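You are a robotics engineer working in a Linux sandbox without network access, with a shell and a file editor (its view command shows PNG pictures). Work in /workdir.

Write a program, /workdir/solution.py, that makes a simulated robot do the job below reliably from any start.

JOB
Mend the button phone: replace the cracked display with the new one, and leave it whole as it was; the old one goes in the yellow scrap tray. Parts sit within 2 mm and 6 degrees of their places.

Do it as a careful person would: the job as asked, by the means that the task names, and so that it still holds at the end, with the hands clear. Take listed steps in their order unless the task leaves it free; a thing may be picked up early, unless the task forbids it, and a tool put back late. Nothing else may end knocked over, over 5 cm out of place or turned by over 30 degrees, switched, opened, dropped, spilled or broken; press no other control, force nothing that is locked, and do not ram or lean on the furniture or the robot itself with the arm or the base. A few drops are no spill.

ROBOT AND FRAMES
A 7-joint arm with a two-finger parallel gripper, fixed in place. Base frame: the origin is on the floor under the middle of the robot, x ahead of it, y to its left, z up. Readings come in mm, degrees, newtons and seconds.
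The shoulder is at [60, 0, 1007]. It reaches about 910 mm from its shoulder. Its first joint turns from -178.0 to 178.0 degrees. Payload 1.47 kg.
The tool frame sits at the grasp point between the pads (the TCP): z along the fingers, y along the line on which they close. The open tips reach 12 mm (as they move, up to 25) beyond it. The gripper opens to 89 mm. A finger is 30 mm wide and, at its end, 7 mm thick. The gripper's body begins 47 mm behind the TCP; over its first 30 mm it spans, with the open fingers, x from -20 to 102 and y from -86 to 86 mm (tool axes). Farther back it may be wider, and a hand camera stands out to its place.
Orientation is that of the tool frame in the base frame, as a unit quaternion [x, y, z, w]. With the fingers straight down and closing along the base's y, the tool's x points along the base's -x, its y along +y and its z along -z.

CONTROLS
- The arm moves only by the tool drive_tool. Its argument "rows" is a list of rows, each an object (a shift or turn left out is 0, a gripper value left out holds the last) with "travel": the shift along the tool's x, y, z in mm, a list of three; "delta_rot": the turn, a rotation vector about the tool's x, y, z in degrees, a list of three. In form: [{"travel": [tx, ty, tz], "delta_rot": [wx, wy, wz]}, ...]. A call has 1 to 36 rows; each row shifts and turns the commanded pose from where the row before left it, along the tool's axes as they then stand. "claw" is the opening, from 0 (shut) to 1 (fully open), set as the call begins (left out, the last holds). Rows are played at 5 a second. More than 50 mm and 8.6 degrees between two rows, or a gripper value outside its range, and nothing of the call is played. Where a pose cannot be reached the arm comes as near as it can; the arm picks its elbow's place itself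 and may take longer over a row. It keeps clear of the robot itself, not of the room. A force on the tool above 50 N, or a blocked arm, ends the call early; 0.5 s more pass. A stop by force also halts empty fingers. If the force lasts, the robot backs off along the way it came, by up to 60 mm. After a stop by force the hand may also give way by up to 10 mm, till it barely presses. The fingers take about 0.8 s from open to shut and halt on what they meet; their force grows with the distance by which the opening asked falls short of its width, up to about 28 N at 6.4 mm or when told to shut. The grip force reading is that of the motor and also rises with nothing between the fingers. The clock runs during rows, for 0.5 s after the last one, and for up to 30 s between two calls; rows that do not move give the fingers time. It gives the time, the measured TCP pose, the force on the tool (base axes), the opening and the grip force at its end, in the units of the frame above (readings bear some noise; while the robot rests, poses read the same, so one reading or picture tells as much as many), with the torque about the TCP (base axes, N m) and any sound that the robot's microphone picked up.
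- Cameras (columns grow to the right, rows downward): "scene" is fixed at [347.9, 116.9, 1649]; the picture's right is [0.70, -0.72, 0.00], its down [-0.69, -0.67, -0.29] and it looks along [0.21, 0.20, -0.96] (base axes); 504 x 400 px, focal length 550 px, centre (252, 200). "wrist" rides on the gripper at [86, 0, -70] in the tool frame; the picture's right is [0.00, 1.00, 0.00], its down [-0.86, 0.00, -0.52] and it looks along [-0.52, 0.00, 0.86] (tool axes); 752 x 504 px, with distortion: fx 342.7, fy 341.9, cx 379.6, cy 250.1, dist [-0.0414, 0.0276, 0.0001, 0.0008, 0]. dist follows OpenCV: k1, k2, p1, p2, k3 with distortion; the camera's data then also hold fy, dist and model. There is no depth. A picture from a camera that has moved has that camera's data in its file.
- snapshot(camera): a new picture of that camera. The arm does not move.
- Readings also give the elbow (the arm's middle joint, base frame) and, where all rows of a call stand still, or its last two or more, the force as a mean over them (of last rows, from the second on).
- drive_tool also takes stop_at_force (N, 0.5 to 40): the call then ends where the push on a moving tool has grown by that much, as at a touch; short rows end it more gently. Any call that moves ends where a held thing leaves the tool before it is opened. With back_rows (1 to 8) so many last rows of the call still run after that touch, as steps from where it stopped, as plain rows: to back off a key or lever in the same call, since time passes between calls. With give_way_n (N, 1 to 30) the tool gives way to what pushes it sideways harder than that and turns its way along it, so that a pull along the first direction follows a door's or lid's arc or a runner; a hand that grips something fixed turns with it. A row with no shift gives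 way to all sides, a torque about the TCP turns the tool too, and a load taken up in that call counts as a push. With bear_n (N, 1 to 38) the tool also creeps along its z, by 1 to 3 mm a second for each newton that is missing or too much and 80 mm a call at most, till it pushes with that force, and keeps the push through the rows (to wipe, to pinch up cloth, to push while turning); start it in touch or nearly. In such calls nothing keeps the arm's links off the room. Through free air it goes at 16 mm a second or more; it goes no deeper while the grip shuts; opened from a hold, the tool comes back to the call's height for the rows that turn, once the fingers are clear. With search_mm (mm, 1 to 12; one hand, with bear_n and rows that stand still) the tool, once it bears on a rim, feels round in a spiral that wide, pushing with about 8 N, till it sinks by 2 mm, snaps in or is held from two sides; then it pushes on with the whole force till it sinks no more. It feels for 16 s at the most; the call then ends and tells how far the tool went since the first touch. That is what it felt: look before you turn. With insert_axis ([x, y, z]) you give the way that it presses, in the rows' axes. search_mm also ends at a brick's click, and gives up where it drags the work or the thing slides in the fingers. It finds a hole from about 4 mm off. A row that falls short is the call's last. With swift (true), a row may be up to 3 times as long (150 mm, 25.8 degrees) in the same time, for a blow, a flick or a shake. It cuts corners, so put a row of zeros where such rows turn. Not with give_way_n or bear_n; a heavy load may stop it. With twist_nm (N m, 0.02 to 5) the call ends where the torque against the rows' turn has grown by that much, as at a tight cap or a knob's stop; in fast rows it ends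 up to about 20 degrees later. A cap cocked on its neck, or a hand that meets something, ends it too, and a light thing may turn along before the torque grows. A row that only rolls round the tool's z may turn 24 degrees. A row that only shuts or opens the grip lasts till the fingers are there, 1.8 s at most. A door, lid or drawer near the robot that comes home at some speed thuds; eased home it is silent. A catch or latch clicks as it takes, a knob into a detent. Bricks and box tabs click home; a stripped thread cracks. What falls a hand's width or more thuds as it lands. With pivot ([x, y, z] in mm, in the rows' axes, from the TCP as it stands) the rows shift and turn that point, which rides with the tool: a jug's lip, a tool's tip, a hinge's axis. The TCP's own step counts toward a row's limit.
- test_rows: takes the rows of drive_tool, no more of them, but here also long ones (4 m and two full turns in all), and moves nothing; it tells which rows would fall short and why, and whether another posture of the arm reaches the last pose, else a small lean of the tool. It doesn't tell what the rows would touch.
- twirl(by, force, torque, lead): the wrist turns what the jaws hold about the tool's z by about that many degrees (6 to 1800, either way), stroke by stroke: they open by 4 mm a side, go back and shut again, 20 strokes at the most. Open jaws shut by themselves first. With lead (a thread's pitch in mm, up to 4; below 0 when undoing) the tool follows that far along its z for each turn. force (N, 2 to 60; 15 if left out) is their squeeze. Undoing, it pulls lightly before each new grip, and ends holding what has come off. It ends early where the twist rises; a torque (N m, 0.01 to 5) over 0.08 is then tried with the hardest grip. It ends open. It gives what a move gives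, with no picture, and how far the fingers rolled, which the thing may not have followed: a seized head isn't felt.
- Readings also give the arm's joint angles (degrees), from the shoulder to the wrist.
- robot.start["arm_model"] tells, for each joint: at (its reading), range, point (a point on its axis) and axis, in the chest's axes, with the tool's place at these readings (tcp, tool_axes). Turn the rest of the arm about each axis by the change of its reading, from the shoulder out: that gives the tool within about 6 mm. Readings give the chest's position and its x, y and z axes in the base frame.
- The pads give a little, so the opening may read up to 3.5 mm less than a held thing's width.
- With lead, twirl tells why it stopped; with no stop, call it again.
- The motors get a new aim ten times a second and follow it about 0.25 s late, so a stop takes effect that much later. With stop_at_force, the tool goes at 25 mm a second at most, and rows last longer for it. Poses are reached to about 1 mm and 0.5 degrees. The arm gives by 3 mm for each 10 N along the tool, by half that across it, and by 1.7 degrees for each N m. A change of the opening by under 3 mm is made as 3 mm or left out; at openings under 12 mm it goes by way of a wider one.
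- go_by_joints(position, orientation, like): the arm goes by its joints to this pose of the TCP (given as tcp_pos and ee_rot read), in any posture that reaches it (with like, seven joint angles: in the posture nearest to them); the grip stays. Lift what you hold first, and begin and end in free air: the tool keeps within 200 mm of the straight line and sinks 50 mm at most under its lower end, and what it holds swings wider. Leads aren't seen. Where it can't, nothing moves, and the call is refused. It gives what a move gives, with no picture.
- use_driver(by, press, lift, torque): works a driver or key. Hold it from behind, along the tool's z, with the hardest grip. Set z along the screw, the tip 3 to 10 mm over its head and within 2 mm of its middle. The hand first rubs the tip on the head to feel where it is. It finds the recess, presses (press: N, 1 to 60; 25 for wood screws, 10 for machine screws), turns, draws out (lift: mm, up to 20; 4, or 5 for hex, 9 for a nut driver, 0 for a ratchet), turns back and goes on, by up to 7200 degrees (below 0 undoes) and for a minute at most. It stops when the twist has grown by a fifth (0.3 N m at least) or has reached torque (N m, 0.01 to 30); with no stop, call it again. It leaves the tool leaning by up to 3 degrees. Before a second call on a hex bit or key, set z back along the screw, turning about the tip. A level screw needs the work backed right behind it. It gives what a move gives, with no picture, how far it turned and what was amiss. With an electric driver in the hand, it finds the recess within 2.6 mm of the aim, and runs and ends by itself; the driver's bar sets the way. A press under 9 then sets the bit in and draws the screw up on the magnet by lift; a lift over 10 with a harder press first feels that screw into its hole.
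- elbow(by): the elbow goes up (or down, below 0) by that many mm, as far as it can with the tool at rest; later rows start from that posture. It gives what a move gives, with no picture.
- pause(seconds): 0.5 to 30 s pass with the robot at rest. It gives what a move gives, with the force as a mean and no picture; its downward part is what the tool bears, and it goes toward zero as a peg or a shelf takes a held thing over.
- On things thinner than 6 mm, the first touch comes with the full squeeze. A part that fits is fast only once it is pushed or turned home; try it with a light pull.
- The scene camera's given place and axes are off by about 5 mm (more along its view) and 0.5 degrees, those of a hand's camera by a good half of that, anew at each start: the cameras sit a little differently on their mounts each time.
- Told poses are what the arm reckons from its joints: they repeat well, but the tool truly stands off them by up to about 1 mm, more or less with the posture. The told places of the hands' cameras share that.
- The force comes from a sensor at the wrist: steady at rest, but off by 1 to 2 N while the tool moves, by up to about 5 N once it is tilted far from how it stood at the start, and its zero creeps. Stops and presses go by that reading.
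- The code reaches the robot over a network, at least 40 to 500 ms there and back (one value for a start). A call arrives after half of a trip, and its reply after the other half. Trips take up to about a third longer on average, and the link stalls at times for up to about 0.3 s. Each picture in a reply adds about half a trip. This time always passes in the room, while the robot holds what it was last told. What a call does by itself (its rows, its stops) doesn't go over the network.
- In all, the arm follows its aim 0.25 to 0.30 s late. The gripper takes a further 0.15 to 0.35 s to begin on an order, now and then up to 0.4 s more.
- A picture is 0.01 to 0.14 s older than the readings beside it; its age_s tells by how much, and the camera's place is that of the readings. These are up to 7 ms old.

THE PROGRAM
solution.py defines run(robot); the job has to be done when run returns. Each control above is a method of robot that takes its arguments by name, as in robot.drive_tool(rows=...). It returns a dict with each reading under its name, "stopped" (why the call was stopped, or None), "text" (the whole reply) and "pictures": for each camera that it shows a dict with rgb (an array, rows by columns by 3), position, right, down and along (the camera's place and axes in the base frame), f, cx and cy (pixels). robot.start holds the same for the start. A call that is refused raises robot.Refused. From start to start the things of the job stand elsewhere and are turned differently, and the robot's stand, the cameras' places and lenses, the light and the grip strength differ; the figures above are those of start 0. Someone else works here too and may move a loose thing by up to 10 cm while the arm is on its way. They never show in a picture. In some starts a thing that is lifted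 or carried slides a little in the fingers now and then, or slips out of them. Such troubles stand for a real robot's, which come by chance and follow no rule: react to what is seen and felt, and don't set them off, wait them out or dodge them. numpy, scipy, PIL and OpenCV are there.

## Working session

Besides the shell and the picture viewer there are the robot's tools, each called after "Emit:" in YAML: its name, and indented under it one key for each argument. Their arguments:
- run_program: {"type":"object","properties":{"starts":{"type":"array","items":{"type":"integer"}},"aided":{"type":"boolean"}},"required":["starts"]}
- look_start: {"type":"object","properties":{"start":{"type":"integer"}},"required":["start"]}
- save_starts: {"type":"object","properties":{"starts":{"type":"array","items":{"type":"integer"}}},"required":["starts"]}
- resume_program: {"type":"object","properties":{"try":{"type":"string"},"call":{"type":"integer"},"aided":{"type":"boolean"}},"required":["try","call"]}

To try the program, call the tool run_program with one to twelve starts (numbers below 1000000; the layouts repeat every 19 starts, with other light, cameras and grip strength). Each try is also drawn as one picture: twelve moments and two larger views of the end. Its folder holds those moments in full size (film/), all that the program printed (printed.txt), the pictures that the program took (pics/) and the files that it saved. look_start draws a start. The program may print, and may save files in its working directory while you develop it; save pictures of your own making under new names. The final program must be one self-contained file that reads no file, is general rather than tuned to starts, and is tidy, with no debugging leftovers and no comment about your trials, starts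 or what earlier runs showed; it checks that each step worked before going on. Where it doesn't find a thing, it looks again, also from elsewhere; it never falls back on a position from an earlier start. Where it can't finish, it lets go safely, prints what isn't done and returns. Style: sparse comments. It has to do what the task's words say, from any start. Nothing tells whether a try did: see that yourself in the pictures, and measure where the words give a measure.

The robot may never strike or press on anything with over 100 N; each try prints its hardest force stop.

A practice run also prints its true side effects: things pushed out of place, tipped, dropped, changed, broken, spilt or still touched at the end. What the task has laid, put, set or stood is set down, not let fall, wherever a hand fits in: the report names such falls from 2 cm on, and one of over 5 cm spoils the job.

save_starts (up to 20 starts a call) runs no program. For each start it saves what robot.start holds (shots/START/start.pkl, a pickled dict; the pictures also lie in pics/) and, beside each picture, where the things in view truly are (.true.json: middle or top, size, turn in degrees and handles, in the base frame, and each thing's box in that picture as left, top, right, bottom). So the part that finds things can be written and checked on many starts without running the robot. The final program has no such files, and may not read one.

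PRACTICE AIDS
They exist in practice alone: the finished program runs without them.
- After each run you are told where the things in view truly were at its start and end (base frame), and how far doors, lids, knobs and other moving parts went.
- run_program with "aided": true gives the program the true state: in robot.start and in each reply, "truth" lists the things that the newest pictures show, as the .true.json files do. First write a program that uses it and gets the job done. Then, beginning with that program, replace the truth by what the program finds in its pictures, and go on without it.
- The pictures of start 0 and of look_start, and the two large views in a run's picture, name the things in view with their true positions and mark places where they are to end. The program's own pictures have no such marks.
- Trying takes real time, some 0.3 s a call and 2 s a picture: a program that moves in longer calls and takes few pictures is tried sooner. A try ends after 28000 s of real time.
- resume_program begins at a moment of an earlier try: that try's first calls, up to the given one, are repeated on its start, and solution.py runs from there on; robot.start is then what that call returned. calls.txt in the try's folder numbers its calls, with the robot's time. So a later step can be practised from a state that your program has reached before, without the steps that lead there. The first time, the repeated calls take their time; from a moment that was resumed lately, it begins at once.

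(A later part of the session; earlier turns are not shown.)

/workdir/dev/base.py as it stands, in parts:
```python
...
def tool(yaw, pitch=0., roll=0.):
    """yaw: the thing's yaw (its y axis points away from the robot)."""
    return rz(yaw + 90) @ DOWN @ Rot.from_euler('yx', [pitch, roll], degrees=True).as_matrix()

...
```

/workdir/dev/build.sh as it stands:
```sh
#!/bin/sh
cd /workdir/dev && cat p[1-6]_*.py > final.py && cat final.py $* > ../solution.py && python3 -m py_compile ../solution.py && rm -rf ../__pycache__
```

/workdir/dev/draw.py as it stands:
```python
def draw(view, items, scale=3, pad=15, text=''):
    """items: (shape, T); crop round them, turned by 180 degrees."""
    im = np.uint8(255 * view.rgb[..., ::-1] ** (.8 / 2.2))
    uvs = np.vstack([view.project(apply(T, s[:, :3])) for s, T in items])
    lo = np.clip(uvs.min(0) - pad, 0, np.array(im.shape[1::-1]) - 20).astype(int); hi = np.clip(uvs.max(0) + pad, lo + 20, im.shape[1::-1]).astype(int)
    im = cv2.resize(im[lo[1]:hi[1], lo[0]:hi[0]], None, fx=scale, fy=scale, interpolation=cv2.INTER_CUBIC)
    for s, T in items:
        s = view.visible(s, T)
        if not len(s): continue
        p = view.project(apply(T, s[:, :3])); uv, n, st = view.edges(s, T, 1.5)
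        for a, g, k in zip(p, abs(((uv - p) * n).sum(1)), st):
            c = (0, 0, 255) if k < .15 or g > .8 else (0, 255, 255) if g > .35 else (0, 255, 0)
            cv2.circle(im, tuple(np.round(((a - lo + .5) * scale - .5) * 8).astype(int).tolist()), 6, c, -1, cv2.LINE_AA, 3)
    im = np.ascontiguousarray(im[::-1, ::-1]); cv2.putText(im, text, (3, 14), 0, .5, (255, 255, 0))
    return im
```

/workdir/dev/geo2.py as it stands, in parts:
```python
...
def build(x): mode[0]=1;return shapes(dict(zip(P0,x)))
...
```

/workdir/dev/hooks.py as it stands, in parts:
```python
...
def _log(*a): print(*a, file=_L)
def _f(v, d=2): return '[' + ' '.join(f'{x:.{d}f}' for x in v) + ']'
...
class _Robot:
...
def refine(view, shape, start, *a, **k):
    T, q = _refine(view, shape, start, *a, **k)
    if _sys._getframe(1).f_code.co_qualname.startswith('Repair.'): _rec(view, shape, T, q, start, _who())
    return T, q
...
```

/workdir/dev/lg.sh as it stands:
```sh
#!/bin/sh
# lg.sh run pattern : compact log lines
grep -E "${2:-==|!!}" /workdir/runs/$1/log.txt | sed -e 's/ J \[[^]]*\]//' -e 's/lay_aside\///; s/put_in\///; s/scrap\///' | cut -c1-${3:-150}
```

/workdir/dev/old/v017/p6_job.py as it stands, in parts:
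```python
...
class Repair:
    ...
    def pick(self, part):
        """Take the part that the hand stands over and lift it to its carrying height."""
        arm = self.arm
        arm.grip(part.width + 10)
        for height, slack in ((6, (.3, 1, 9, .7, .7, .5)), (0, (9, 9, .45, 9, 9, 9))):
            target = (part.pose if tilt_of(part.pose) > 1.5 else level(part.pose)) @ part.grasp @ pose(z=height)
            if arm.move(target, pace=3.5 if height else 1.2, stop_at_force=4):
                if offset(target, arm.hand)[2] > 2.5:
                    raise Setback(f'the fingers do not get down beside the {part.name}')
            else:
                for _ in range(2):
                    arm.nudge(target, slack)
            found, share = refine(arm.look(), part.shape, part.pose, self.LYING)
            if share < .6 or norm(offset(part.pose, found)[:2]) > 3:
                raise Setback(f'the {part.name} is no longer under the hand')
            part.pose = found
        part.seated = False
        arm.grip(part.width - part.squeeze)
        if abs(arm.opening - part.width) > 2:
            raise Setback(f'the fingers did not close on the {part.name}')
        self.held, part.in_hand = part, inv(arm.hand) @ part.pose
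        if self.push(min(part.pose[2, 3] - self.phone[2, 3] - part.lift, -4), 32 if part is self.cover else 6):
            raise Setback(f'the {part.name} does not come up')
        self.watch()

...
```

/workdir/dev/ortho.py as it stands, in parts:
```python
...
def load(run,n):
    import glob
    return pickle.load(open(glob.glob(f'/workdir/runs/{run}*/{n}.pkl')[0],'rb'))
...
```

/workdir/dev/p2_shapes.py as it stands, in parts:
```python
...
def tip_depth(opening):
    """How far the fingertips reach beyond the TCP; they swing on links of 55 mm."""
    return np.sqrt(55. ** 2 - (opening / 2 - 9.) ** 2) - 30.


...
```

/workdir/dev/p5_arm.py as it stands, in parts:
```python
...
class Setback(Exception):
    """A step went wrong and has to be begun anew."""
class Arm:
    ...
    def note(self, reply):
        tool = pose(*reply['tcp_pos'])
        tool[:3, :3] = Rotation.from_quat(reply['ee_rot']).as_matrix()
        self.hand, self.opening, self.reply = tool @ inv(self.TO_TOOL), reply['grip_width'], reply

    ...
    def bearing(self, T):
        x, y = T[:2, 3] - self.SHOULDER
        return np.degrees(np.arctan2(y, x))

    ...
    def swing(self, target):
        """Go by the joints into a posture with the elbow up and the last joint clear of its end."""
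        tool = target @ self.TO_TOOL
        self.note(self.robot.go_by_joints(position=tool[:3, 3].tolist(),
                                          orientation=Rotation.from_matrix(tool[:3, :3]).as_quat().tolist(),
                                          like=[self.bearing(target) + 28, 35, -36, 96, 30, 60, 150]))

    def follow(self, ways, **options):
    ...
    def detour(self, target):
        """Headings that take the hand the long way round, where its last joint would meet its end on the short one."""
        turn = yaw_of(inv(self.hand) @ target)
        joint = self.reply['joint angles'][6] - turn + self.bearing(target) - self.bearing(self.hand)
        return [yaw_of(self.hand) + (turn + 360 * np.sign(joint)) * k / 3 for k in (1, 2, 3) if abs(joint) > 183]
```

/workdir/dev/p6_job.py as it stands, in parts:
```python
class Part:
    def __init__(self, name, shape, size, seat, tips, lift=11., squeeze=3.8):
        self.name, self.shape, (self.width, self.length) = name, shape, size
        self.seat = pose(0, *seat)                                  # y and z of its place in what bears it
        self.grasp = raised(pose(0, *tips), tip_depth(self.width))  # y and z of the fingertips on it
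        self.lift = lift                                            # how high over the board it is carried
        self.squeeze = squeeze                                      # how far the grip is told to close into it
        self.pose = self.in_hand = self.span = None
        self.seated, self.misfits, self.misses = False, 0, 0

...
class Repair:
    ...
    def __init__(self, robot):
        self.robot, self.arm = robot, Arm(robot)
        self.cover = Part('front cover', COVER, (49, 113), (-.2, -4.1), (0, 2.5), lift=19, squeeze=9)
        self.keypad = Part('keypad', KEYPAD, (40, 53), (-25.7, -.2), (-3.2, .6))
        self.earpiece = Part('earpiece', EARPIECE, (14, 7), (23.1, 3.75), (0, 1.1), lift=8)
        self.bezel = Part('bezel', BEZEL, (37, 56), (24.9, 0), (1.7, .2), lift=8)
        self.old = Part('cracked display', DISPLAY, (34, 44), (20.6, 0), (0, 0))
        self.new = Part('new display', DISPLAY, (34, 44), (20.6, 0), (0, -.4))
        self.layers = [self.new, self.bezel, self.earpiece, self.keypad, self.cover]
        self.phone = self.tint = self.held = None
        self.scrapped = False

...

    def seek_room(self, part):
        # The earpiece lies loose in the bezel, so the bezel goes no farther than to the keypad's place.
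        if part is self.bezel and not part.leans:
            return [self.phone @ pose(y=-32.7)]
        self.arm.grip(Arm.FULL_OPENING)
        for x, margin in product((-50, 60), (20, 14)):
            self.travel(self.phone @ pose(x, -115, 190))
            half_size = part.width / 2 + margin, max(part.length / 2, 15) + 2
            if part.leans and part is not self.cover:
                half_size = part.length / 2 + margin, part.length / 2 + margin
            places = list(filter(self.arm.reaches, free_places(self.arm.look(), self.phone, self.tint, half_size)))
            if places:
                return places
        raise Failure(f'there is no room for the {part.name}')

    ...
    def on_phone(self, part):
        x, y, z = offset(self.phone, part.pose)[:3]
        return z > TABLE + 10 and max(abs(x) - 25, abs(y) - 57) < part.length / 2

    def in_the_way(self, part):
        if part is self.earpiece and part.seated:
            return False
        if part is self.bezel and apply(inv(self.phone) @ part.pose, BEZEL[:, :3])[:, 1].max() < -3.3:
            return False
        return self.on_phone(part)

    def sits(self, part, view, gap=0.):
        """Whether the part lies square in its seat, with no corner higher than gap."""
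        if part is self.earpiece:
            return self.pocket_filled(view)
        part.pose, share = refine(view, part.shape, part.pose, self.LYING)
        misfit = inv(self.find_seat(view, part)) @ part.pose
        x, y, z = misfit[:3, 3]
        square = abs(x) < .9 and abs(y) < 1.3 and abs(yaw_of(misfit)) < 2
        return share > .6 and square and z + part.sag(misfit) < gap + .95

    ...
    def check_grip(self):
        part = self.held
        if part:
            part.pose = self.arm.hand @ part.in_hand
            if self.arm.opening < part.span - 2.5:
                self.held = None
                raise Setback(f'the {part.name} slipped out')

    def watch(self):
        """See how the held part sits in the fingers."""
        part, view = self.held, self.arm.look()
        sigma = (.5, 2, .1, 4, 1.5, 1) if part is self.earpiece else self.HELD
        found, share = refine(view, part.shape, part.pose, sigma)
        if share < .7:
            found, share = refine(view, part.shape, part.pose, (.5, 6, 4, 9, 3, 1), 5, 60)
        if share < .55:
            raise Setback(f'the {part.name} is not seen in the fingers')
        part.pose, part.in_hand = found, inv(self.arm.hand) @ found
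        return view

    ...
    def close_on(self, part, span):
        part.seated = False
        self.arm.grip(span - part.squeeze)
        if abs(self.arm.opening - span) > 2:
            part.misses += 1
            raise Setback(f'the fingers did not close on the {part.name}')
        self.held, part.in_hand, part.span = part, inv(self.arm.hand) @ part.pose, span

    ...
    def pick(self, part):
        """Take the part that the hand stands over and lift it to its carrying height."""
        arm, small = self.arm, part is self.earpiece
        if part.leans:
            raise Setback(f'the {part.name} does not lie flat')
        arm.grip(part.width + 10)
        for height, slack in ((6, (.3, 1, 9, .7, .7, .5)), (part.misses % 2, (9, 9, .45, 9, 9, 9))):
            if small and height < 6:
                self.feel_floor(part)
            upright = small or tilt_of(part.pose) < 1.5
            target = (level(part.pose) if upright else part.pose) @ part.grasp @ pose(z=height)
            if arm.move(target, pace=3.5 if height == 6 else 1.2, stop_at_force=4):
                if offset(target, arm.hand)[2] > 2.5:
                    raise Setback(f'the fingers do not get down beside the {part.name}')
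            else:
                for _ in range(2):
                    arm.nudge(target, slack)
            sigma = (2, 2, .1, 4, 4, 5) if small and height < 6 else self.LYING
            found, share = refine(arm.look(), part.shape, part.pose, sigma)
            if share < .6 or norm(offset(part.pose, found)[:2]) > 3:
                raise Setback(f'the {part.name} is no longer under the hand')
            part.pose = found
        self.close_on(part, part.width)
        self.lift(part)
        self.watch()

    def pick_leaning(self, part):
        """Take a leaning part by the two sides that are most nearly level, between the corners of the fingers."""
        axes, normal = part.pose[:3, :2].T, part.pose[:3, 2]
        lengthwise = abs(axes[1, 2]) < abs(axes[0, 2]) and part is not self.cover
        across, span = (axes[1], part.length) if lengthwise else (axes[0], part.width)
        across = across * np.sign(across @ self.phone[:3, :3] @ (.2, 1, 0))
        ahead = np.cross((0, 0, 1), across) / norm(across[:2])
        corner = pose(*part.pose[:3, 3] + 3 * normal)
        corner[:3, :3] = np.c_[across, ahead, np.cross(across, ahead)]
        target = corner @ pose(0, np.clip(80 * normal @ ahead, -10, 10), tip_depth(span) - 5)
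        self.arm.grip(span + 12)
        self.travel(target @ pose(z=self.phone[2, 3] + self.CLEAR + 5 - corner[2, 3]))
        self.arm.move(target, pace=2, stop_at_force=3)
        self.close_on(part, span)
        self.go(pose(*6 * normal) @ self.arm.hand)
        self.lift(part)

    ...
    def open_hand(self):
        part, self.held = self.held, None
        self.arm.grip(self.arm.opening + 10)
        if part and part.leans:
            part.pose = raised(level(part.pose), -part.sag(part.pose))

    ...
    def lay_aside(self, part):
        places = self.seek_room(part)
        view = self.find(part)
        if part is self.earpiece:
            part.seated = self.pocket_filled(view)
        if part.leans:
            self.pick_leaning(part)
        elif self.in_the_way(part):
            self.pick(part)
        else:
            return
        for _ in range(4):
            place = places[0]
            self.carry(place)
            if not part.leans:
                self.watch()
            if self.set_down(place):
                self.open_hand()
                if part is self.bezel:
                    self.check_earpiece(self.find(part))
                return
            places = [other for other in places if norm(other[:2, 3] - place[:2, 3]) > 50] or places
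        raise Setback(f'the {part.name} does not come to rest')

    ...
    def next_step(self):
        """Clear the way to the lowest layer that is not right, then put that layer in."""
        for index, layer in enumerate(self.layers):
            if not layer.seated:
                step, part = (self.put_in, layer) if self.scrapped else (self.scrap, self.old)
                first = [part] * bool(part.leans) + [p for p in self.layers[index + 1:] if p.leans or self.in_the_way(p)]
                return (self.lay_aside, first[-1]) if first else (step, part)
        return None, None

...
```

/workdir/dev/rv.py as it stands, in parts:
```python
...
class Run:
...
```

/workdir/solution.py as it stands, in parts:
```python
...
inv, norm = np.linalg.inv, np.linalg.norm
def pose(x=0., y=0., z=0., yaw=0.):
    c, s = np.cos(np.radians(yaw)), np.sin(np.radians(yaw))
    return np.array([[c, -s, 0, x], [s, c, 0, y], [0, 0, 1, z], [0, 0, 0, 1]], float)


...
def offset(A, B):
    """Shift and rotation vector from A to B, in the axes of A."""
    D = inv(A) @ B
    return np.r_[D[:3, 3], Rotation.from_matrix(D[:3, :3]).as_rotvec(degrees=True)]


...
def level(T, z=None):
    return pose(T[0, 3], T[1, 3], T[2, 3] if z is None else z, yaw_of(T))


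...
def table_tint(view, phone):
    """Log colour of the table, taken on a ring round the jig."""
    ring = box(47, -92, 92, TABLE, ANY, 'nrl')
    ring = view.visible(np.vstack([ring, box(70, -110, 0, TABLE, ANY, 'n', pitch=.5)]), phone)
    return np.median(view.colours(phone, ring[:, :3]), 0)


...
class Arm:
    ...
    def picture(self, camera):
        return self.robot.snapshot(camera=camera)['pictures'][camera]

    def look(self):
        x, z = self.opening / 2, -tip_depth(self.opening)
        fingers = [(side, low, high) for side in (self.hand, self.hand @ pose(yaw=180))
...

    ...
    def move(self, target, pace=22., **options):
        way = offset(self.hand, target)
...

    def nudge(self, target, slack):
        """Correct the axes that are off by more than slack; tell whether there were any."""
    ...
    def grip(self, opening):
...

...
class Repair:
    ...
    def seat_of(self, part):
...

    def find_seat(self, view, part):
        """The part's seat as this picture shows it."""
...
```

View /workdir/pics/a.png

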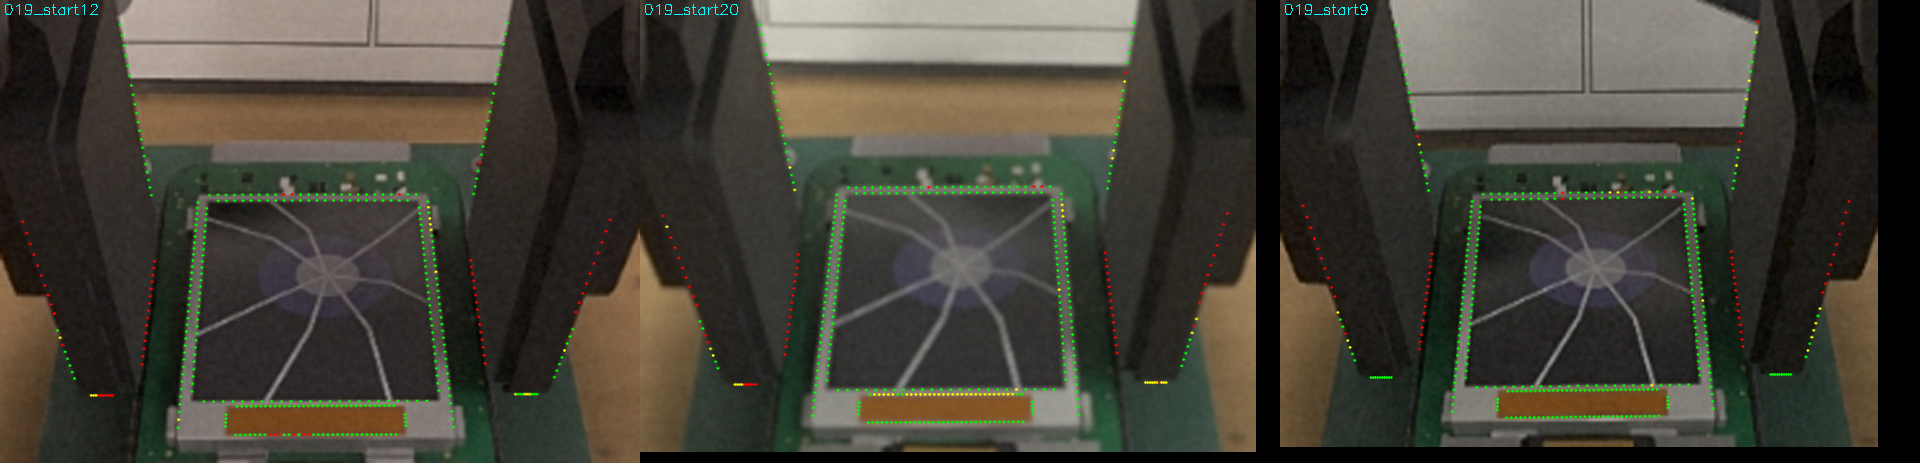

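```bash
cd /workdir/dev && cat > mk.py <<'E'
"""mk.py RUN picture_no test.py : builds ../solution.py = final + hooks + state at that picture + test"""
import sys,pickle,subprocess,numpy as np
sys.argv,args=sys.argv[:1],sys.argv[1:]
from rv import *
r=Run(args[0]);n=int(args[1]);F=[f for f in r.fits if f['n']<=n];f=F[-1]
f7=[g for g in F if g['shape']=='PHONE'][-1]
state=dict(mount=(inv(f['hand'])@f['camera']).tolist(),phone=f['phone'].tolist(),tint=table_tint(r.view(f7),level(f7['T'])).tolist())
open('state.tmp','w').write(f'''
def _setup(robot):
    job = _S['job'] = Repair(_Robot(robot)); s = {state!r}
    job.arm.mount, job.phone, job.tint = (np.array(s[k]) for k in ('mount', 'phone', 'tint'))
    for part in (job.old, *job.layers[1:]): part.pose, part.seated = job.seat_of(part), True
    job.robot.start = dict(robot.start, pictures=dict(scene=job.arm.picture('scene')))
    return job
def run(robot):
    try: test(_setup(robot))
    except Exception: _log('!! CRASH', _tb.format_exc()); raise
    finally: _pk.dump(dict(fits=_S['fits'], pics=_S['pics'], sizes=_S.get('sizes')), open('fits.pkl', 'wb'))
''')
subprocess.run(['./build.sh','hooks.py','state.tmp',args[2]])
E
cat > x1.py <<'E'
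def test(job):
    arm, part = job.arm, job.old
    for dy, dz in [(0, 0), (-.5, 0), (-1, 0), (-1.6, 0), (.5, 0), (1, 0), (0, .7), (-.5, .7), (-1, .7), (-1.6, .7), (.5, .7), (-.5, 1.4), (-1, 1.4), (-.5, 2)]:
        arm.grip(44)
        part.pose, _ = refine(arm.look(), part.shape, part.pose, job.LYING)
        target = level(part.pose) @ part.grasp @ pose(0, dy, dz)
        arm.move(target)
        for _ in range(6):
            if not arm.nudge(target, (.4, .25, .3, .7, .7, .5)): break
        view = arm.look()
        part.pose, _ = refine(view, part.shape, part.pose, job.LYING)
        seat = job.find_seat(view, part)
        before = arm.hand
        arm.grip(30.2)
        _log('== TRY hand-disp', _f(offset(level(part.pose), before)), 'hand-seat', _f(offset(seat, before)[:3]), 'moved', _f(offset(before, arm.hand)[:3], 1), arm.opening, arm.reply['finger_force'], arm.reply['ft_force'])
    arm.grip(44)
E
python3 mk.py 019_start9 29 x1.py; sed -n 90,96p ../runs/019_start9/calls.txt
```

```text
90 173.2 s snapshot
91 175.3 s drive_tool
92 177.7 s drive_tool
93 177.9 s snapshot
94 180.3 s drive_tool
95 180.5 s snapshot
96 183.1 s drive_tool
```

Emit:
resume_program:
  try: "019_start9"
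  call: 92
  aided: true

```text
start 9: the program ran to its end; ended at 317 s after 98 calls; force stops 0; side effects: none; picture: runs/020_start9/film.png
truly, at the start (base frame, mm): new display middle [635.0, 186.0, 753.0], turned -43.0 degrees; display bezel middle [547.0, 292.0, 769.0], turned -45.0 degrees; keypad middle [511.0, 256.0, 771.0], turned -45.0 degrees; front cover middle [529.0, 274.0, 768.0], turned -45.0 degrees; cracked display middle [544.0, 289.0, 768.0], turned -45.0 degrees; yellow scrap tray top [416.0, 387.0, 744.0], turned -45.0 degrees; scrap tray middle [416.0, 387.0, 751.0], turned -45.0 degrees; button phone leaflet middle [663.0, 408.0, 873.0], turned -45.0 degrees
truly, at the end (base frame, mm): new display middle [635.0, 186.0, 753.0], turned -43.0 degrees; display bezel middle [507.0, 251.0, 768.0], turned -45.0 degrees; earpiece middle [523.0, 267.0, 771.0], turned -45.0 degrees; keypad middle [437.0, 182.0, 745.0], turned -45.0 degrees; front cover middle [366.0, 252.0, 746.0], turned -45.0 degrees; cracked display middle [544.0, 289.0, 768.0], turned -45.0 degrees; button phone leaflet middle [663.0, 408.0, 873.0], turned -45.0 degrees; scrap tray middle [416.0, 387.0, 751.0], turned -45.0 degrees; display rest middle [626.0, 120.0, 745.0], turned -43.0 degrees; round cell middle [799.0, 59.0, 776.0], turned -45.0 degrees; round cell middle [772.0, 32.0, 776.0], turned -45.0 degrees; round cell middle [824.0, 34.0, 776.0], turned -45.0 degrees; round cell middle [798.0, 7.0, 776.0], turned -45.0 degrees; round cell middle [823.0, -19.0, 776.0], turned -45.0 degrees; cell rack middle [837.0, -5.0, 749.0], turned -45.0 degrees
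```

```bash
cd /workdir/dev && ./lg.sh 020_start9 "TRY" 200
```

```text
== TRY hand-disp [-0.25 -0.17 24.69 0.11 -0.04 -0.19] hand-seat [-0.43 0.36 24.44] moved [0.1 -0.1 0.0] 34.0 10.2 [0.0, 0.3, 0.4]
== TRY hand-disp [0.00 -0.24 24.59 0.11 -0.04 0.21] hand-seat [-0.26 0.33 24.45] moved [-0.0 0.0 0.0] 34.0 10.8 [-0.1, 0.5, 0.4]
== TRY hand-disp [-0.17 -0.77 24.51 -0.17 0.19 0.02] hand-seat [-0.38 -0.12 24.36] moved [0.4 -0.2 0.3] 34.0 10.9 [0.1, 0.4, 0.7]
== TRY hand-disp [0.49 -1.65 24.44 -0.06 0.15 -0.05] hand-seat [0.15 -1.03 24.34] moved [0.1 0.1 0.3] 34.0 11.2 [-0.1, 0.5, 0.6]
== TRY hand-disp [-0.23 0.52 24.21 0.17 -0.19 -0.05] hand-seat [-0.02 1.16 24.00] moved [-0.1 0.2 1.3] 35.3 13.7 [-1.3, 2.8, 1.7]
== TRY hand-disp [-0.15 1.17 23.95 -0.30 -0.12 0.20] hand-seat [-0.32 1.60 23.82] moved [0.4 -0.0 0.5] 36.3 16.6 [0.4, 0.3, 0.4]
== TRY hand-disp [0.09 -0.22 24.73 0.06 -0.15 0.18] hand-seat [-0.07 0.17 24.63] moved [0.0 0.0 0.0] 34.0 8.6 [0.0, 0.6, 0.5]
== TRY hand-disp [-0.25 -0.82 25.21 0.06 -0.15 -0.08] hand-seat [-0.24 -0.32 25.02] moved [0.1 0.4 0.1] 34.0 11.1 [0.0, 0.7, 0.4]
== TRY hand-disp [-0.23 -0.92 25.23 -0.04 -0.11 0.16] hand-seat [-0.17 -0.73 25.06] moved [-0.1 -0.1 0.0] 34.0 11.3 [-0.1, 0.6, 0.5]
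== TRY hand-disp [0.13 -1.53 25.05 -0.04 -0.11 0.26] hand-seat [-0.02 -1.32 24.95] moved [-0.1 0.1 0.2] 34.0 10.7 [0.0, 0.7, 0.6]
== TRY hand-disp [0.21 0.65 25.10 0.28 0.38 0.12] hand-seat [0.25 0.97 24.93] moved [1.7 0.9 2.9] 29.2 2.8 [0.1, -1.0, 4.5]
== TRY hand-disp [0.12 -0.54 25.95 0.17 -0.19 -0.04] hand-seat [-0.23 0.25 25.96] moved [-0.1 0.9 1.8] 30.4 0.0 [-0.4, 0.7, 3.3]
== TRY hand-disp [0.02 -1.10 25.85 -0.21 0.09 0.17] hand-seat [-0.29 -0.31 25.72] moved [-0.1 0.3 1.9] 30.4 0.1 [-0.8, 0.0, 3.5]
== TRY hand-disp [0.11 -0.36 26.63 -0.11 0.04 0.03] hand-seat [-0.12 0.45 26.58] moved [0.1 0.2 1.2] 30.4 0.0 [0.4, 0.5, 2.8]
```

```bash
cd /workdir/dev && python3 - <<'E'
s=open('x1.py').read()
a=s.index('    for dy, dz in');b=s.index('\n',a)
s=s[:a]+"    for dy, dz, seq in [(-2.3,0,[]),(-3,0,[]),(-3.7,0,[]),(-4.4,0,[]),(-1.3,1.4,[35.5]),(-1.3,1.4,[37,33.5]),(-1.3,2,[35.5]),(-1.3,2,[37,33.5]),(-1.3,1.4,[32.5]),(-1.3,2,[33.3]),(-1.3,1.1,[]),(-1.3,-.7,[]),(-1.3,-1.3,[])]:"+s[b:]
s=s.replace("        arm.grip(30.2)\n","        for o in seq: arm.grip(o); _log('   TRY step', o, arm.opening, arm.reply['finger_force'])\n        arm.grip(30.2)\n")
open('x1.py','w').write(s)
E
python3 mk.py 019_start9 29 x1.py
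```

```text
(no output)
```

Emit:
resume_program:
  try: "019_start9"
  call: 92
  aided: true

```text
start 9: the program ran to its end; ended at 368 s after 120 calls; force stops 0; side effects: none; picture: runs/021_start9/film.png
truly, at the start (base frame, mm): new display middle [635.0, 186.0, 753.0], turned -43.0 degrees; display bezel middle [547.0, 292.0, 769.0], turned -45.0 degrees; keypad middle [511.0, 256.0, 771.0], turned -45.0 degrees; front cover middle [529.0, 274.0, 768.0], turned -45.0 degrees; cracked display middle [544.0, 289.0, 768.0], turned -45.0 degrees; yellow scrap tray top [416.0, 387.0, 744.0], turned -45.0 degrees; scrap tray middle [416.0, 387.0, 751.0], turned -45.0 degrees; button phone leaflet middle [663.0, 408.0, 873.0], turned -45.0 degrees
truly, at the end (base frame, mm): new display middle [635.0, 186.0, 753.0], turned -43.0 degrees; display bezel middle [507.0, 251.0, 768.0], turned -45.0 degrees; earpiece middle [523.0, 267.0, 771.0], turned -45.0 degrees; keypad middle [437.0, 182.0, 745.0], turned -45.0 degrees; front cover middle [366.0, 252.0, 746.0], turned -45.0 degrees; cracked display middle [544.0, 289.0, 768.0], turned -45.0 degrees; button phone leaflet middle [663.0, 408.0, 873.0], turned -45.0 degrees; scrap tray middle [416.0, 387.0, 751.0], turned -45.0 degrees; display rest middle [626.0, 120.0, 745.0], turned -43.0 degrees; round cell middle [799.0, 59.0, 776.0], turned -45.0 degrees; round cell middle [772.0, 32.0, 776.0], turned -45.0 degrees; round cell middle [824.0, 34.0, 776.0], turned -45.0 degrees; round cell middle [798.0, 7.0, 776.0], turned -45.0 degrees; round cell middle [823.0, -19.0, 776.0], turned -45.0 degrees; cell rack middle [837.0, -5.0, 749.0], turned -45.0 degrees
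```

```bash
cd /workdir/dev && ./lg.sh 021_start9 "TRY" 200; python3 - <<'E'
import pickle
for s in (37,18,0,1,2,3,4,5,6,7,20,21,22,23,24,25,26,27,28,29,30,31,32,33,34,35,36,38):
    d=pickle.load(open(f'/workdir/shots/{s}/start.pkl','rb'));print(s,d['tcp_pos'],d['ee_rot'],d['joint angles'])
E
for s in 8 9 12 17; do grep -m2 "confirm_phone" ../runs/019_start$s/log.txt | cut -c1-160; done
```

```text
== TRY hand-disp [0.29 -2.32 24.43 0.11 -0.04 -0.25] hand-seat [0.11 -1.78 24.19] moved [0.2 1.1 3.6] 30.0 2.5 [-1.2, -0.4, 6.6]
== TRY hand-disp [0.40 -2.83 23.99 0.11 -0.04 -0.09] hand-seat [0.64 -2.16 23.82] moved [-0.6 -0.1 1.1] 35.9 15.7 [-0.3, 3.1, 1.3]
== TRY hand-disp [-0.27 -3.67 24.38 -0.24 -0.27 0.08] hand-seat [-0.04 -3.08 24.23] moved [0.0 -0.0 0.1] 35.9 16.6 [-2.8, 0.2, 1.5]
== TRY hand-disp [0.20 -4.26 24.12 -0.02 0.26 0.09] hand-seat [0.41 -3.68 24.03] moved [-0.3 0.1 0.4] 35.9 16.0 [-0.7, 0.5, 3.2]
   TRY step 35.5 35.3 0.0
== TRY hand-disp [-0.33 -1.75 26.04 -0.02 0.26 -0.33] hand-seat [-0.11 -1.15 25.92] moved [0.2 0.8 1.6] 30.0 0.1 [-0.4, 0.6, 3.2]
   TRY step 37 37.2 0.2
   TRY step 33.5 34.0 2.4
== TRY hand-disp [-0.03 -0.94 25.60 -0.34 -0.23 0.01] hand-seat [0.23 -0.17 25.45] moved [-1.1 0.1 2.0] 30.9 2.6 [-2.7, 0.6, 4.5]
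   TRY step 35.5 35.3 0.1
== TRY hand-disp [0.30 -1.56 26.66 0.04 0.11 0.17] hand-seat [0.60 -0.78 26.43] moved [-0.1 0.4 1.3] 30.0 0.0 [-0.1, 0.7, 2.9]
   TRY step 37 37.2 0.0
   TRY step 33.5 33.2 0.2
== TRY hand-disp [0.41 -1.39 26.55 0.19 0.17 -0.31] hand-seat [0.83 -0.51 26.47] moved [-0.4 0.4 1.2] 30.4 0.3 [-1.2, 0.4, 3.7]
   TRY step 32.5 34.0 3.4
== TRY hand-disp [-0.20 -1.33 25.66 -0.04 -0.11 0.29] hand-seat [-0.34 -0.67 25.57] moved [-0.6 0.4 2.1] 30.4 2.1 [-1.8, 0.8, 3.9]
   TRY step 33.3 33.2 0.1
== TRY hand-disp [0.14 -1.37 26.49 0.24 0.27 -0.27] hand-seat [0.46 -0.62 26.35] moved [-0.1 0.4 1.4] 30.0 0.0 [0.2, 0.6, 2.8]
== TRY hand-disp [-0.30 -1.33 25.68 -0.15 -0.06 0.35] hand-seat [-0.12 -0.58 25.52] moved [-0.1 0.4 2.3] 30.0 0.7 [-0.9, 0.3, 3.7]
== TRY hand-disp [0.25 -0.98 23.73 0.02 -0.26 -0.31] hand-seat [0.64 -0.12 23.62] moved [-0.4 0.7 0.9] 34.0 8.6 [-0.3, 1.4, 2.6]
== TRY hand-disp [-0.19 -1.28 22.78 0.26 0.02 -0.06] hand-seat [-0.00 -0.54 22.67] moved [0.1 0.5 2.1] 34.0 10.5 [0.5, 0.0, 3.6]
37 [183.1, 381.4, 1036.7] [0.0, 1.0, 0.0, 0.0] [73.0, -15.1, -0.8, 121.1, -0.2, 74.0, -107.7]
18 [379.6, 135.4, 1101.2] [-0.001, 1.0, 0.001, 0.0] [70.1, -32.1, -33.8, 118.4, -17.1, 89.1, -139.4]
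0 [335.4, 146.8, 1022.8] [0.0, 1.0, 0.0, 0.0] [61.2, -37.2, -25.5, 137.1, -15.5, 77.8, -136.2]
1 [374.7, 173.0, 1003.4] [0.0, 1.0, 0.0, 0.0] [57.3, -25.3, -24.4, 133.0, -10.8, 70.5, -141.3]
2 [119.8, 490.3, 1015.6] [0.0, 1.0, -0.001, 0.0] [82.4, 3.2, 0.7, 105.1, 0.0, 71.8, -97.0]
3 [338.9, 134.2, 1011.8] [0.001, 1.0, 0.0, 0.0] [59.4, -37.8, -26.3, 139.0, -16.3, 76.4, -138.0]
4 [233.4, 362.0, 1010.0] [0.001, 1.0, 0.0, 0.0] [65.6, -14.5, -1.1, 124.9, -0.3, 69.6, -115.3]
5 [458.9, -61.9, 1022.2] [0.0, 1.0, 0.0, 0.0] [-96.0, -49.4, 62.4, 119.4, 42.3, 89.3, 134.5]
6 [186.1, 361.5, 1011.2] [0.0, 1.0, 0.0, 0.0] [71.7, -18.2, -0.8, 128.1, -0.3, 70.1, -109.0]
7 [313.7, 293.8, 1018.5] [0.001, 1.0, 0.0, 0.0] [48.1, -17.3, 1.0, 126.1, 0.3, 71.2, -131.0]
20 [474.5, 244.6, 1004.7] [0.0, 1.0, -0.001, 0.0] [22.1, 1.0, 8.6, 109.6, -0.2, 69.5, -149.3]
21 [170.5, 354.5, 999.5] [0.0, 1.0, 0.0, 0.001] [73.4, -20.2, -0.6, 131.7, -0.3, 68.5, -107.0]
22 [83.6, 392.7, 1052.3] [0.002, 1.0, 0.0, -0.001] [85.5, -16.6, 0.9, 120.0, 0.4, 76.6, -93.6]
23 [346.3, 401.2, 1023.8] [0.0, 1.0, 0.0, 0.0] [53.3, 2.8, 1.2, 104.3, -0.1, 72.9, -125.5]
24 [372.9, 119.0, 1052.7] [0.001, 1.0, 0.0, 0.0] [70.5, -37.5, -36.5, 128.3, -21.3, 83.8, -137.5]
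25 [462.7, 44.2, 1055.3] [0.001, 1.0, -0.001, 0.0] [86.2, -38.5, -59.3, 115.3, -32.4, 87.3, -144.8]
26 [103.2, 455.2, 1067.6] [0.0, 1.0, -0.001, 0.0] [83.8, -4.3, 0.8, 105.1, 0.0, 79.2, -95.4]
27 [198.0, 371.9, 1018.1] [0.0, 1.0, 0.0, 0.0] [70.7, -15.7, -0.9, 124.7, -0.3, 70.9, -110.1]
28 [455.8, -81.4, 1008.2] [0.0, 1.0, 0.0, 0.0] [-97.1, -47.6, 63.5, 121.5, 41.5, 85.8, 132.7]
29 [187.1, 410.2, 998.3] [0.0, 1.0, 0.0, 0.0] [71.6, -8.7, 1.2, 121.2, 0.2, 67.5, -107.3]
30 [147.5, 343.7, 1074.4] [0.001, 1.0, -0.001, 0.0] [74.1, -24.0, 1.4, 122.6, 0.5, 81.5, -104.7]
31 [81.2, 396.6, 1035.6] [0.0, 1.0, 0.0, 0.0] [85.8, -15.8, 1.0, 122.0, 0.3, 73.8, -93.3]
32 [455.3, 83.4, 1035.9] [0.0, 1.0, 0.0, 0.0] [93.5, -41.6, -60.8, 118.3, -35.5, 86.0, -136.9]
33 [113.0, 356.6, 998.9] [0.001, 1.0, 0.0, 0.0] [81.3, -22.3, 0.2, 133.6, 0.1, 68.7, -98.5]
34 [414.4, 336.3, 1070.7] [0.0, 1.0, -0.001, 0.0] [41.7, 1.9, 1.8, 97.7, -0.1, 80.5, -136.5]
35 [462.6, -6.5, 1011.4] [0.0, 1.0, 0.0, 0.0] [84.7, 61.1, -117.9, 119.7, 51.2, 96.7, 135.3]
36 [366.0, 100.0, 1100.7] [0.001, 1.0, 0.0, -0.001] [72.1, -40.2, -35.4, 121.4, -21.9, 93.0, -137.5]
38 [440.3, 33.2, 1068.5] [0.001, 1.0, 0.001, 0.0] [82.0, -42.3, -53.9, 117.1, -32.9, 90.8, -143.9]
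2 9s find_phone/confirm_phone [386.8 258.7 929.3 0.1 0.2 -45.1] F [0.0 0.0 0.0] w 88.8 0.0 J [11 132 172]
3 11s find_phone/confirm_phone [386.7 258.7 929.3 -0.1 0.2 -45.0] F [0.0 0.0 0.0] w 88.8 0.1 J [11 132 172]
2 10s find_phone/confirm_phone [435.5 207.3 948.1 0.1 0.1 -44.7] F [0.1 0.0 -0.2] w 88.8 0.1 J [4 127 163]
3 11s find_phone/confirm_phone [435.4 207.4 948.2 0.1 0.1 -44.7] F [0.1 0.1 -0.1] w 88.8 0.0 J [4 127 163]
2 9s find_phone/confirm_phone [467.1 322.3 933.3 -0.0 -0.2 -44.4] F [0.1 -0.2 0.1] w 88.8 0.1 J [-45 109 164]
3 10s find_phone/confirm_phone [467.1 322.2 933.4 -0.0 -0.2 -44.4] F [0.1 -0.3 0.0] w 88.8 0.1 J [-45 109 164]
2 8s find_phone/confirm_phone [384.7 391.4 933.5 0.2 0.2 -45.1] F [-0.1 -0.1 0.0] w 88.7 0.0 J [-56 111 175]
3 10s find_phone/confirm_phone [384.6 391.4 933.4 0.1 0.2 -45.1] F [0.1 0.0 -0.2] w 88.7 0.0 J [-56 111 175]
```

```bash
cd /workdir/dev && cat > ed.py <<'E'
def edit(path,*pairs):
    s=open(path).read()
    for a,b in zip(pairs[::2],pairs[1::2]):
        assert s.count(a)==1,(s.count(a),a)
        s=s.replace(a,b)
    open(path,'w').write(s)
E
python3 - <<'E'
from ed import edit
edit('p5_arm.py','''        self.note(self.robot.go_by_joints(position=tool[:3, 3].tolist(),
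                                          orientation=Rotation.from_matrix(tool[:3, :3]).as_quat().tolist(),
                                          like=[self.bearing(target) + 28, 35, -36, 96, 30, 60, 150]))
''','''        for _ in range(2):
            try:
                return self.note(self.robot.go_by_joints(
                    position=tool[:3, 3].tolist(), orientation=Rotation.from_matrix(tool[:3, :3]).as_quat().tolist(),
                    like=[self.bearing(target) + 28, 35, -36, 96, 30, 60, 150]))
            except self.robot.Refused:
                for yaw in self.detour(target):
                    self.move(pose(*self.hand[:3, 3], yaw))
                self.move(target)
''')
edit('p6_job.py',
"(self.width, self.length) = name, shape, size","(self.width, self.length, self.height) = name, shape, size",
"(49, 113), (-.2, -4.1), (0, 2.5)","(49, 113, 12.8), (-.2, -4.1), (0, 2.5)",
"(40, 53), (-25.7, -.2), (-3.2, .6)","(40, 53, 4.5), (-25.7, -.2), (-3.5, .6)",
"(14, 7), (23.1, 3.75), (0, 1.1), lift=8)","(14, 7, 3.1), (23.1, 3.75), (0, .8), lift=8, squeeze=2)",
"(37, 56), (24.9, 0), (1.7, .2)","(37, 56, 3.6), (25.1, 0), (2.5, 0)",
"(34, 44), (20.6, 0), (0, 0))","(34, 44, 3), (20.8, 0), (-.9, -.3))",
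"(34, 44), (20.6, 0), (0, -.4))","(34, 44, 3), (20.8, 0), (-.9, -.6))",
'''    def seek_room(self, part):
        # The earpiece lies loose in the bezel, so the bezel goes no farther than to the keypad's place.
        if part is self.bezel and not part.leans:
            return [self.phone @ pose(y=-32.7)]''','''    def seek_room(self, part):
        # The earpiece lies loose in the bezel, so the bezel goes no farther than to the keypad's place.
        if part is self.bezel and not self.awkward(part):
            return [self.phone @ pose(y=-32.3)]''',
"            if part.leans and part is not self.cover:","            if self.awkward(part) and part is not self.cover:",
'''    def sits(self''','''    def awkward(self, part):
        """Whether the part leans, or lies so that the usual grip fails."""
        return part.leans or part.misses >= 2 and (part.misses >= 6 or not self.on_phone(part))

    def sits(self''',
"if self.arm.opening < part.span - 2.5:","if self.arm.opening < part.span - .6 * part.squeeze:",
'''        if share < .55:
            raise Setback(f'the {part.name} is not seen in the fingers')''','''        if share < .55 or offset(self.arm.hand, found)[2] + part.height < -tip_depth(part.width):
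            raise Setback(f'the {part.name} is not seen in the fingers')''',
"        if abs(self.arm.opening - span) > 2:","        if not -.6 * part.squeeze < self.arm.opening - span < 1.5:",
"((6, (.3, 1, 9, .7, .7, .5)), (part.misses % 2, (9, 9, .45, 9, 9, 9)))","((6, (.3, 1, 9, .7, .7, .5)), (0, (9, .5, .45, 9, 9, 9)))",
"            if small and height < 6:","            if small and not height:",
"if small and height < 6 else","if small and not height else",
"pace=3.5 if height == 6 else 1.2","pace=3.5 if height else 1.2",
'''                if offset(target, arm.hand)[2] > 2.5:
                    raise''','''                if offset(part.pose, arm.hand)[2] - tip_depth(part.width) > part.height - 1.8:
                    part.misses += 2
                    raise''',
"                for _ in range(2):\n                    arm.nudge","                for _ in range(3):\n                    arm.nudge",
'''    def pick_leaning(self, part):
        """Take a leaning part by the two sides that are most nearly level, between the corners of the fingers."""
        axes, normal = part.pose[:3, :2].T, part.pose[:3, 2]
        lengthwise = abs(axes[1, 2]) < abs(axes[0, 2]) and part is not self.cover
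''','''    def pick_awkward(self, part):
        """Take the part between the fingers' corners, by the sides that are most nearly level or else the others."""
        axes, normal = part.pose[:3, :2].T, part.pose[:3, 2]
        lengthwise = (abs(axes[1, 2]) < abs(axes[0, 2]) or not part.leans) != part.misses % 2 and part is not self.cover
''',
'''        if part.leans:
            self.pick_leaning(part)
''','''        awkward = self.awkward(part)
        if awkward:
            self.pick_awkward(part)
''',
"            if not part.leans:\n                self.watch()","            if not awkward:\n                self.watch()",
'''                self.open_hand()
                if part is self.bezel:''','''                self.open_hand()
                part.misses = 0
                if part is self.bezel:''',
'''                first = [part] * bool(part.leans) + [p for p in self.layers[index + 1:] if p.leans or self.in_the_way(p)]
                return (self.lay_aside, first[-1]) if first else (step, part)''','''                above = [other for other in self.layers[index + 1:] if other.leans or self.in_the_way(other)]
                if above:
                    return self.lay_aside, above[-1]
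                return self.lay_aside if self.awkward(part) else step, part''')
E
./build.sh hooks.py; ./lg.sh 019_start11 "==|!!|truth front|left the" 130
```

```text
      truth front cover [600.0 345.0 768.0 -45.0] 0
== STEP lay_aside front cover
      truth front cover [-0.1 -1.1 25.4 0.1] 0
      truth front cover [-101.8 -131.3 25.4 0.1] 0
38 93s carry/travel [-152.6 -130.3 44.4 0.0 0.1 -0.3] F [0.9 -0.2 -0.1] w 39.6 0.2 stopped in row 11: the held thing left the tool
!! SETBACK ('the front cover slipped out',)
      truth front cover [-155.5 -132.8 -20.6 9.1] 0
== STEP lay_aside keypad
== STEP lay_aside bezel
== POCKET True
== STEP scrap cracked display
== STEP put_in new display
== SEAT new display True [-0.20 0.35 -0.18 0.20 -0.07 0.32]
== STEP put_in bezel
== SEAT bezel False [-0.58 -57.36 -0.53 0.18 -0.56 0.20]
== SEAT bezel True [-0.02 0.17 -0.02 0.35 -0.00 -0.13]
== POCKET True
== STEP put_in keypad
== SEAT keypad True [0.21 0.07 -0.13 0.07 -0.12 0.25]
== STEP put_in front cover
      truth front cover [-155.5 -132.4 24.5 9.1] 0
      truth front cover [-0.1 -0.7 22.4 0.1] 1
== POCKET True
      truth front cover [-0.1 -0.8 3.6 0.0] 0
== SEAT front cover True [-0.19 0.16 1.25 0.09 0.32 0.06]
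      truth front cover [-0.0 -0.6 1.4 0.1] 0
== SEAT front cover True [-0.12 0.16 -0.04 0.26 0.80 -0.00]
== STEP None None
```

Emit:
run_program:
  starts: [8,9,37]
  aided: true

```text
start 8: the program ran to its end; ended at 528 s after 253 calls; force stops 0; side effects: none; picture: runs/022_start8/film.png
truly, at the start (base frame, mm): new display middle [607.0, 226.0, 753.0], turned -53.0 degrees; display bezel middle [511.0, 327.0, 769.0], turned -45.0 degrees; keypad middle [476.0, 292.0, 771.0], turned -45.0 degrees; front cover middle [494.0, 310.0, 768.0], turned -45.0 degrees; cracked display middle [508.0, 324.0, 768.0], turned -45.0 degrees; yellow scrap tray top [381.0, 423.0, 744.0], turned -45.0 degrees; scrap tray middle [381.0, 423.0, 751.0], turned -45.0 degrees; button phone leaflet middle [637.0, 435.0, 873.0], turned -44.0 degrees
truly, at the end (base frame, mm): new display middle [509.0, 324.0, 768.0], turned -45.0 degrees; display bezel middle [512.0, 327.0, 768.0], turned -45.0 degrees; keypad middle [476.0, 291.0, 771.0], turned -45.0 degrees; front cover middle [494.0, 310.0, 768.0], turned -45.0 degrees; cracked display middle [381.0, 421.0, 746.0], turned -33.0 degrees; yellow scrap tray top [381.0, 423.0, 744.0], turned -45.0 degrees; display rest middle [586.0, 163.0, 745.0], turned -53.0 degrees; scrap tray middle [381.0, 423.0, 751.0], turned -45.0 degrees; button phone leaflet middle [637.0, 435.0, 873.0], turned -44.0 degrees; round cell middle [737.0, 68.0, 776.0], turned -45.0 degrees; torch lens middle [667.0, -19.0, 746.0], turned -45.0 degrees; round cell middle [764.0, 95.0, 776.0], turned -45.0 degrees; round cell middle [762.0, 42.0, 776.0], turned -45.0 degrees; round cell middle [789.0, 69.0, 776.0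], turned -45.0 degrees
Trying again: the new display slipped out.
Trying again: the fingers do not get down beside the new display.

start 9: the program ran to its end; ended at 411 s after 209 calls; force stops 0; side effects: none; picture: runs/022_start9/film.png
truly, at the start (base frame, mm): new display middle [635.0, 186.0, 753.0], turned -43.0 degrees; display bezel middle [547.0, 292.0, 769.0], turned -45.0 degrees; keypad middle [511.0, 256.0, 771.0], turned -45.0 degrees; front cover middle [529.0, 274.0, 768.0], turned -45.0 degrees; cracked display middle [544.0, 289.0, 768.0], turned -45.0 degrees; yellow scrap tray top [416.0, 387.0, 744.0], turned -45.0 degrees; scrap tray middle [416.0, 387.0, 751.0], turned -45.0 degrees; button phone leaflet middle [663.0, 408.0, 873.0], turned -45.0 degrees
truly, at the end (base frame, mm): new display middle [544.0, 289.0, 768.0], turned -45.0 degrees; display bezel middle [547.0, 292.0, 769.0], turned -45.0 degrees; keypad middle [511.0, 256.0, 771.0], turned -45.0 degrees; front cover middle [529.0, 274.0, 768.0], turned -45.0 degrees; cracked display middle [415.0, 389.0, 746.0], turned -38.0 degrees; yellow scrap tray top [416.0, 387.0, 744.0], turned -45.0 degrees; scrap tray middle [416.0, 387.0, 751.0], turned -45.0 degrees; display rest middle [626.0, 120.0, 745.0], turned -43.0 degrees; button phone leaflet middle [663.0, 408.0, 873.0], turned -45.0 degrees; round cell middle [772.0, 32.0, 776.0], turned -45.0 degrees; round cell middle [799.0, 59.0, 776.0], turned -45.0 degrees; round cell middle [798.0, 7.0, 776.0], turned -45.0 degrees; round cell middle [824.0, 34.0, 776.0], turned -45.0 degrees

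start 37: the program ran to its end; ended at 467 s after 208 calls; force stops 0; side effects: none; picture: runs/022_start37/film.png
truly, at the start (base frame, mm): new display middle [574.0, 283.0, 753.0], turned -61.0 degrees; display bezel middle [441.0, 398.0, 769.0], turned -45.0 degrees; keypad middle [405.0, 362.0, 771.0], turned -45.0 degrees; front cover middle [423.0, 380.0, 768.0], turned -45.0 degrees; cracked display middle [438.0, 395.0, 768.0], turned -45.0 degrees; yellow scrap tray top [310.0, 493.0, 744.0], turned -45.0 degrees; scrap tray middle [310.0, 493.0, 751.0], turned -45.0 degrees
truly, at the end (base frame, mm): new display middle [574.0, 283.0, 753.0], turned -61.0 degrees; display bezel middle [400.0, 357.0, 768.0], turned -45.0 degrees; earpiece middle [416.0, 373.0, 771.0], turned -45.0 degrees; keypad middle [330.0, 288.0, 745.0], turned -45.0 degrees; front cover middle [262.0, 358.0, 746.0], turned -45.0 degrees; cracked display middle [311.0, 458.0, 746.0], turned -53.0 degrees; yellow scrap tray top [310.0, 494.0, 744.0], turned -45.0 degrees; scrap tray middle [310.0, 494.0, 751.0], turned -45.0 degrees; button phone leaflet middle [601.0, 502.0, 873.0], turned -46.0 degrees; display rest middle [545.0, 223.0, 745.0], turned -61.0 degrees
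Trying again: the display does not rest on the floor of the tray.
Trying again: the fingers do not get down beside the cracked display.
Trying again: the display does not rest on the floor of the tray.
Stopped: the cracked display is not seen in one place. Not done: scrapping the old display, fitting the new display, fitting the bezel, fitting the keypad, fitting the front cover
```

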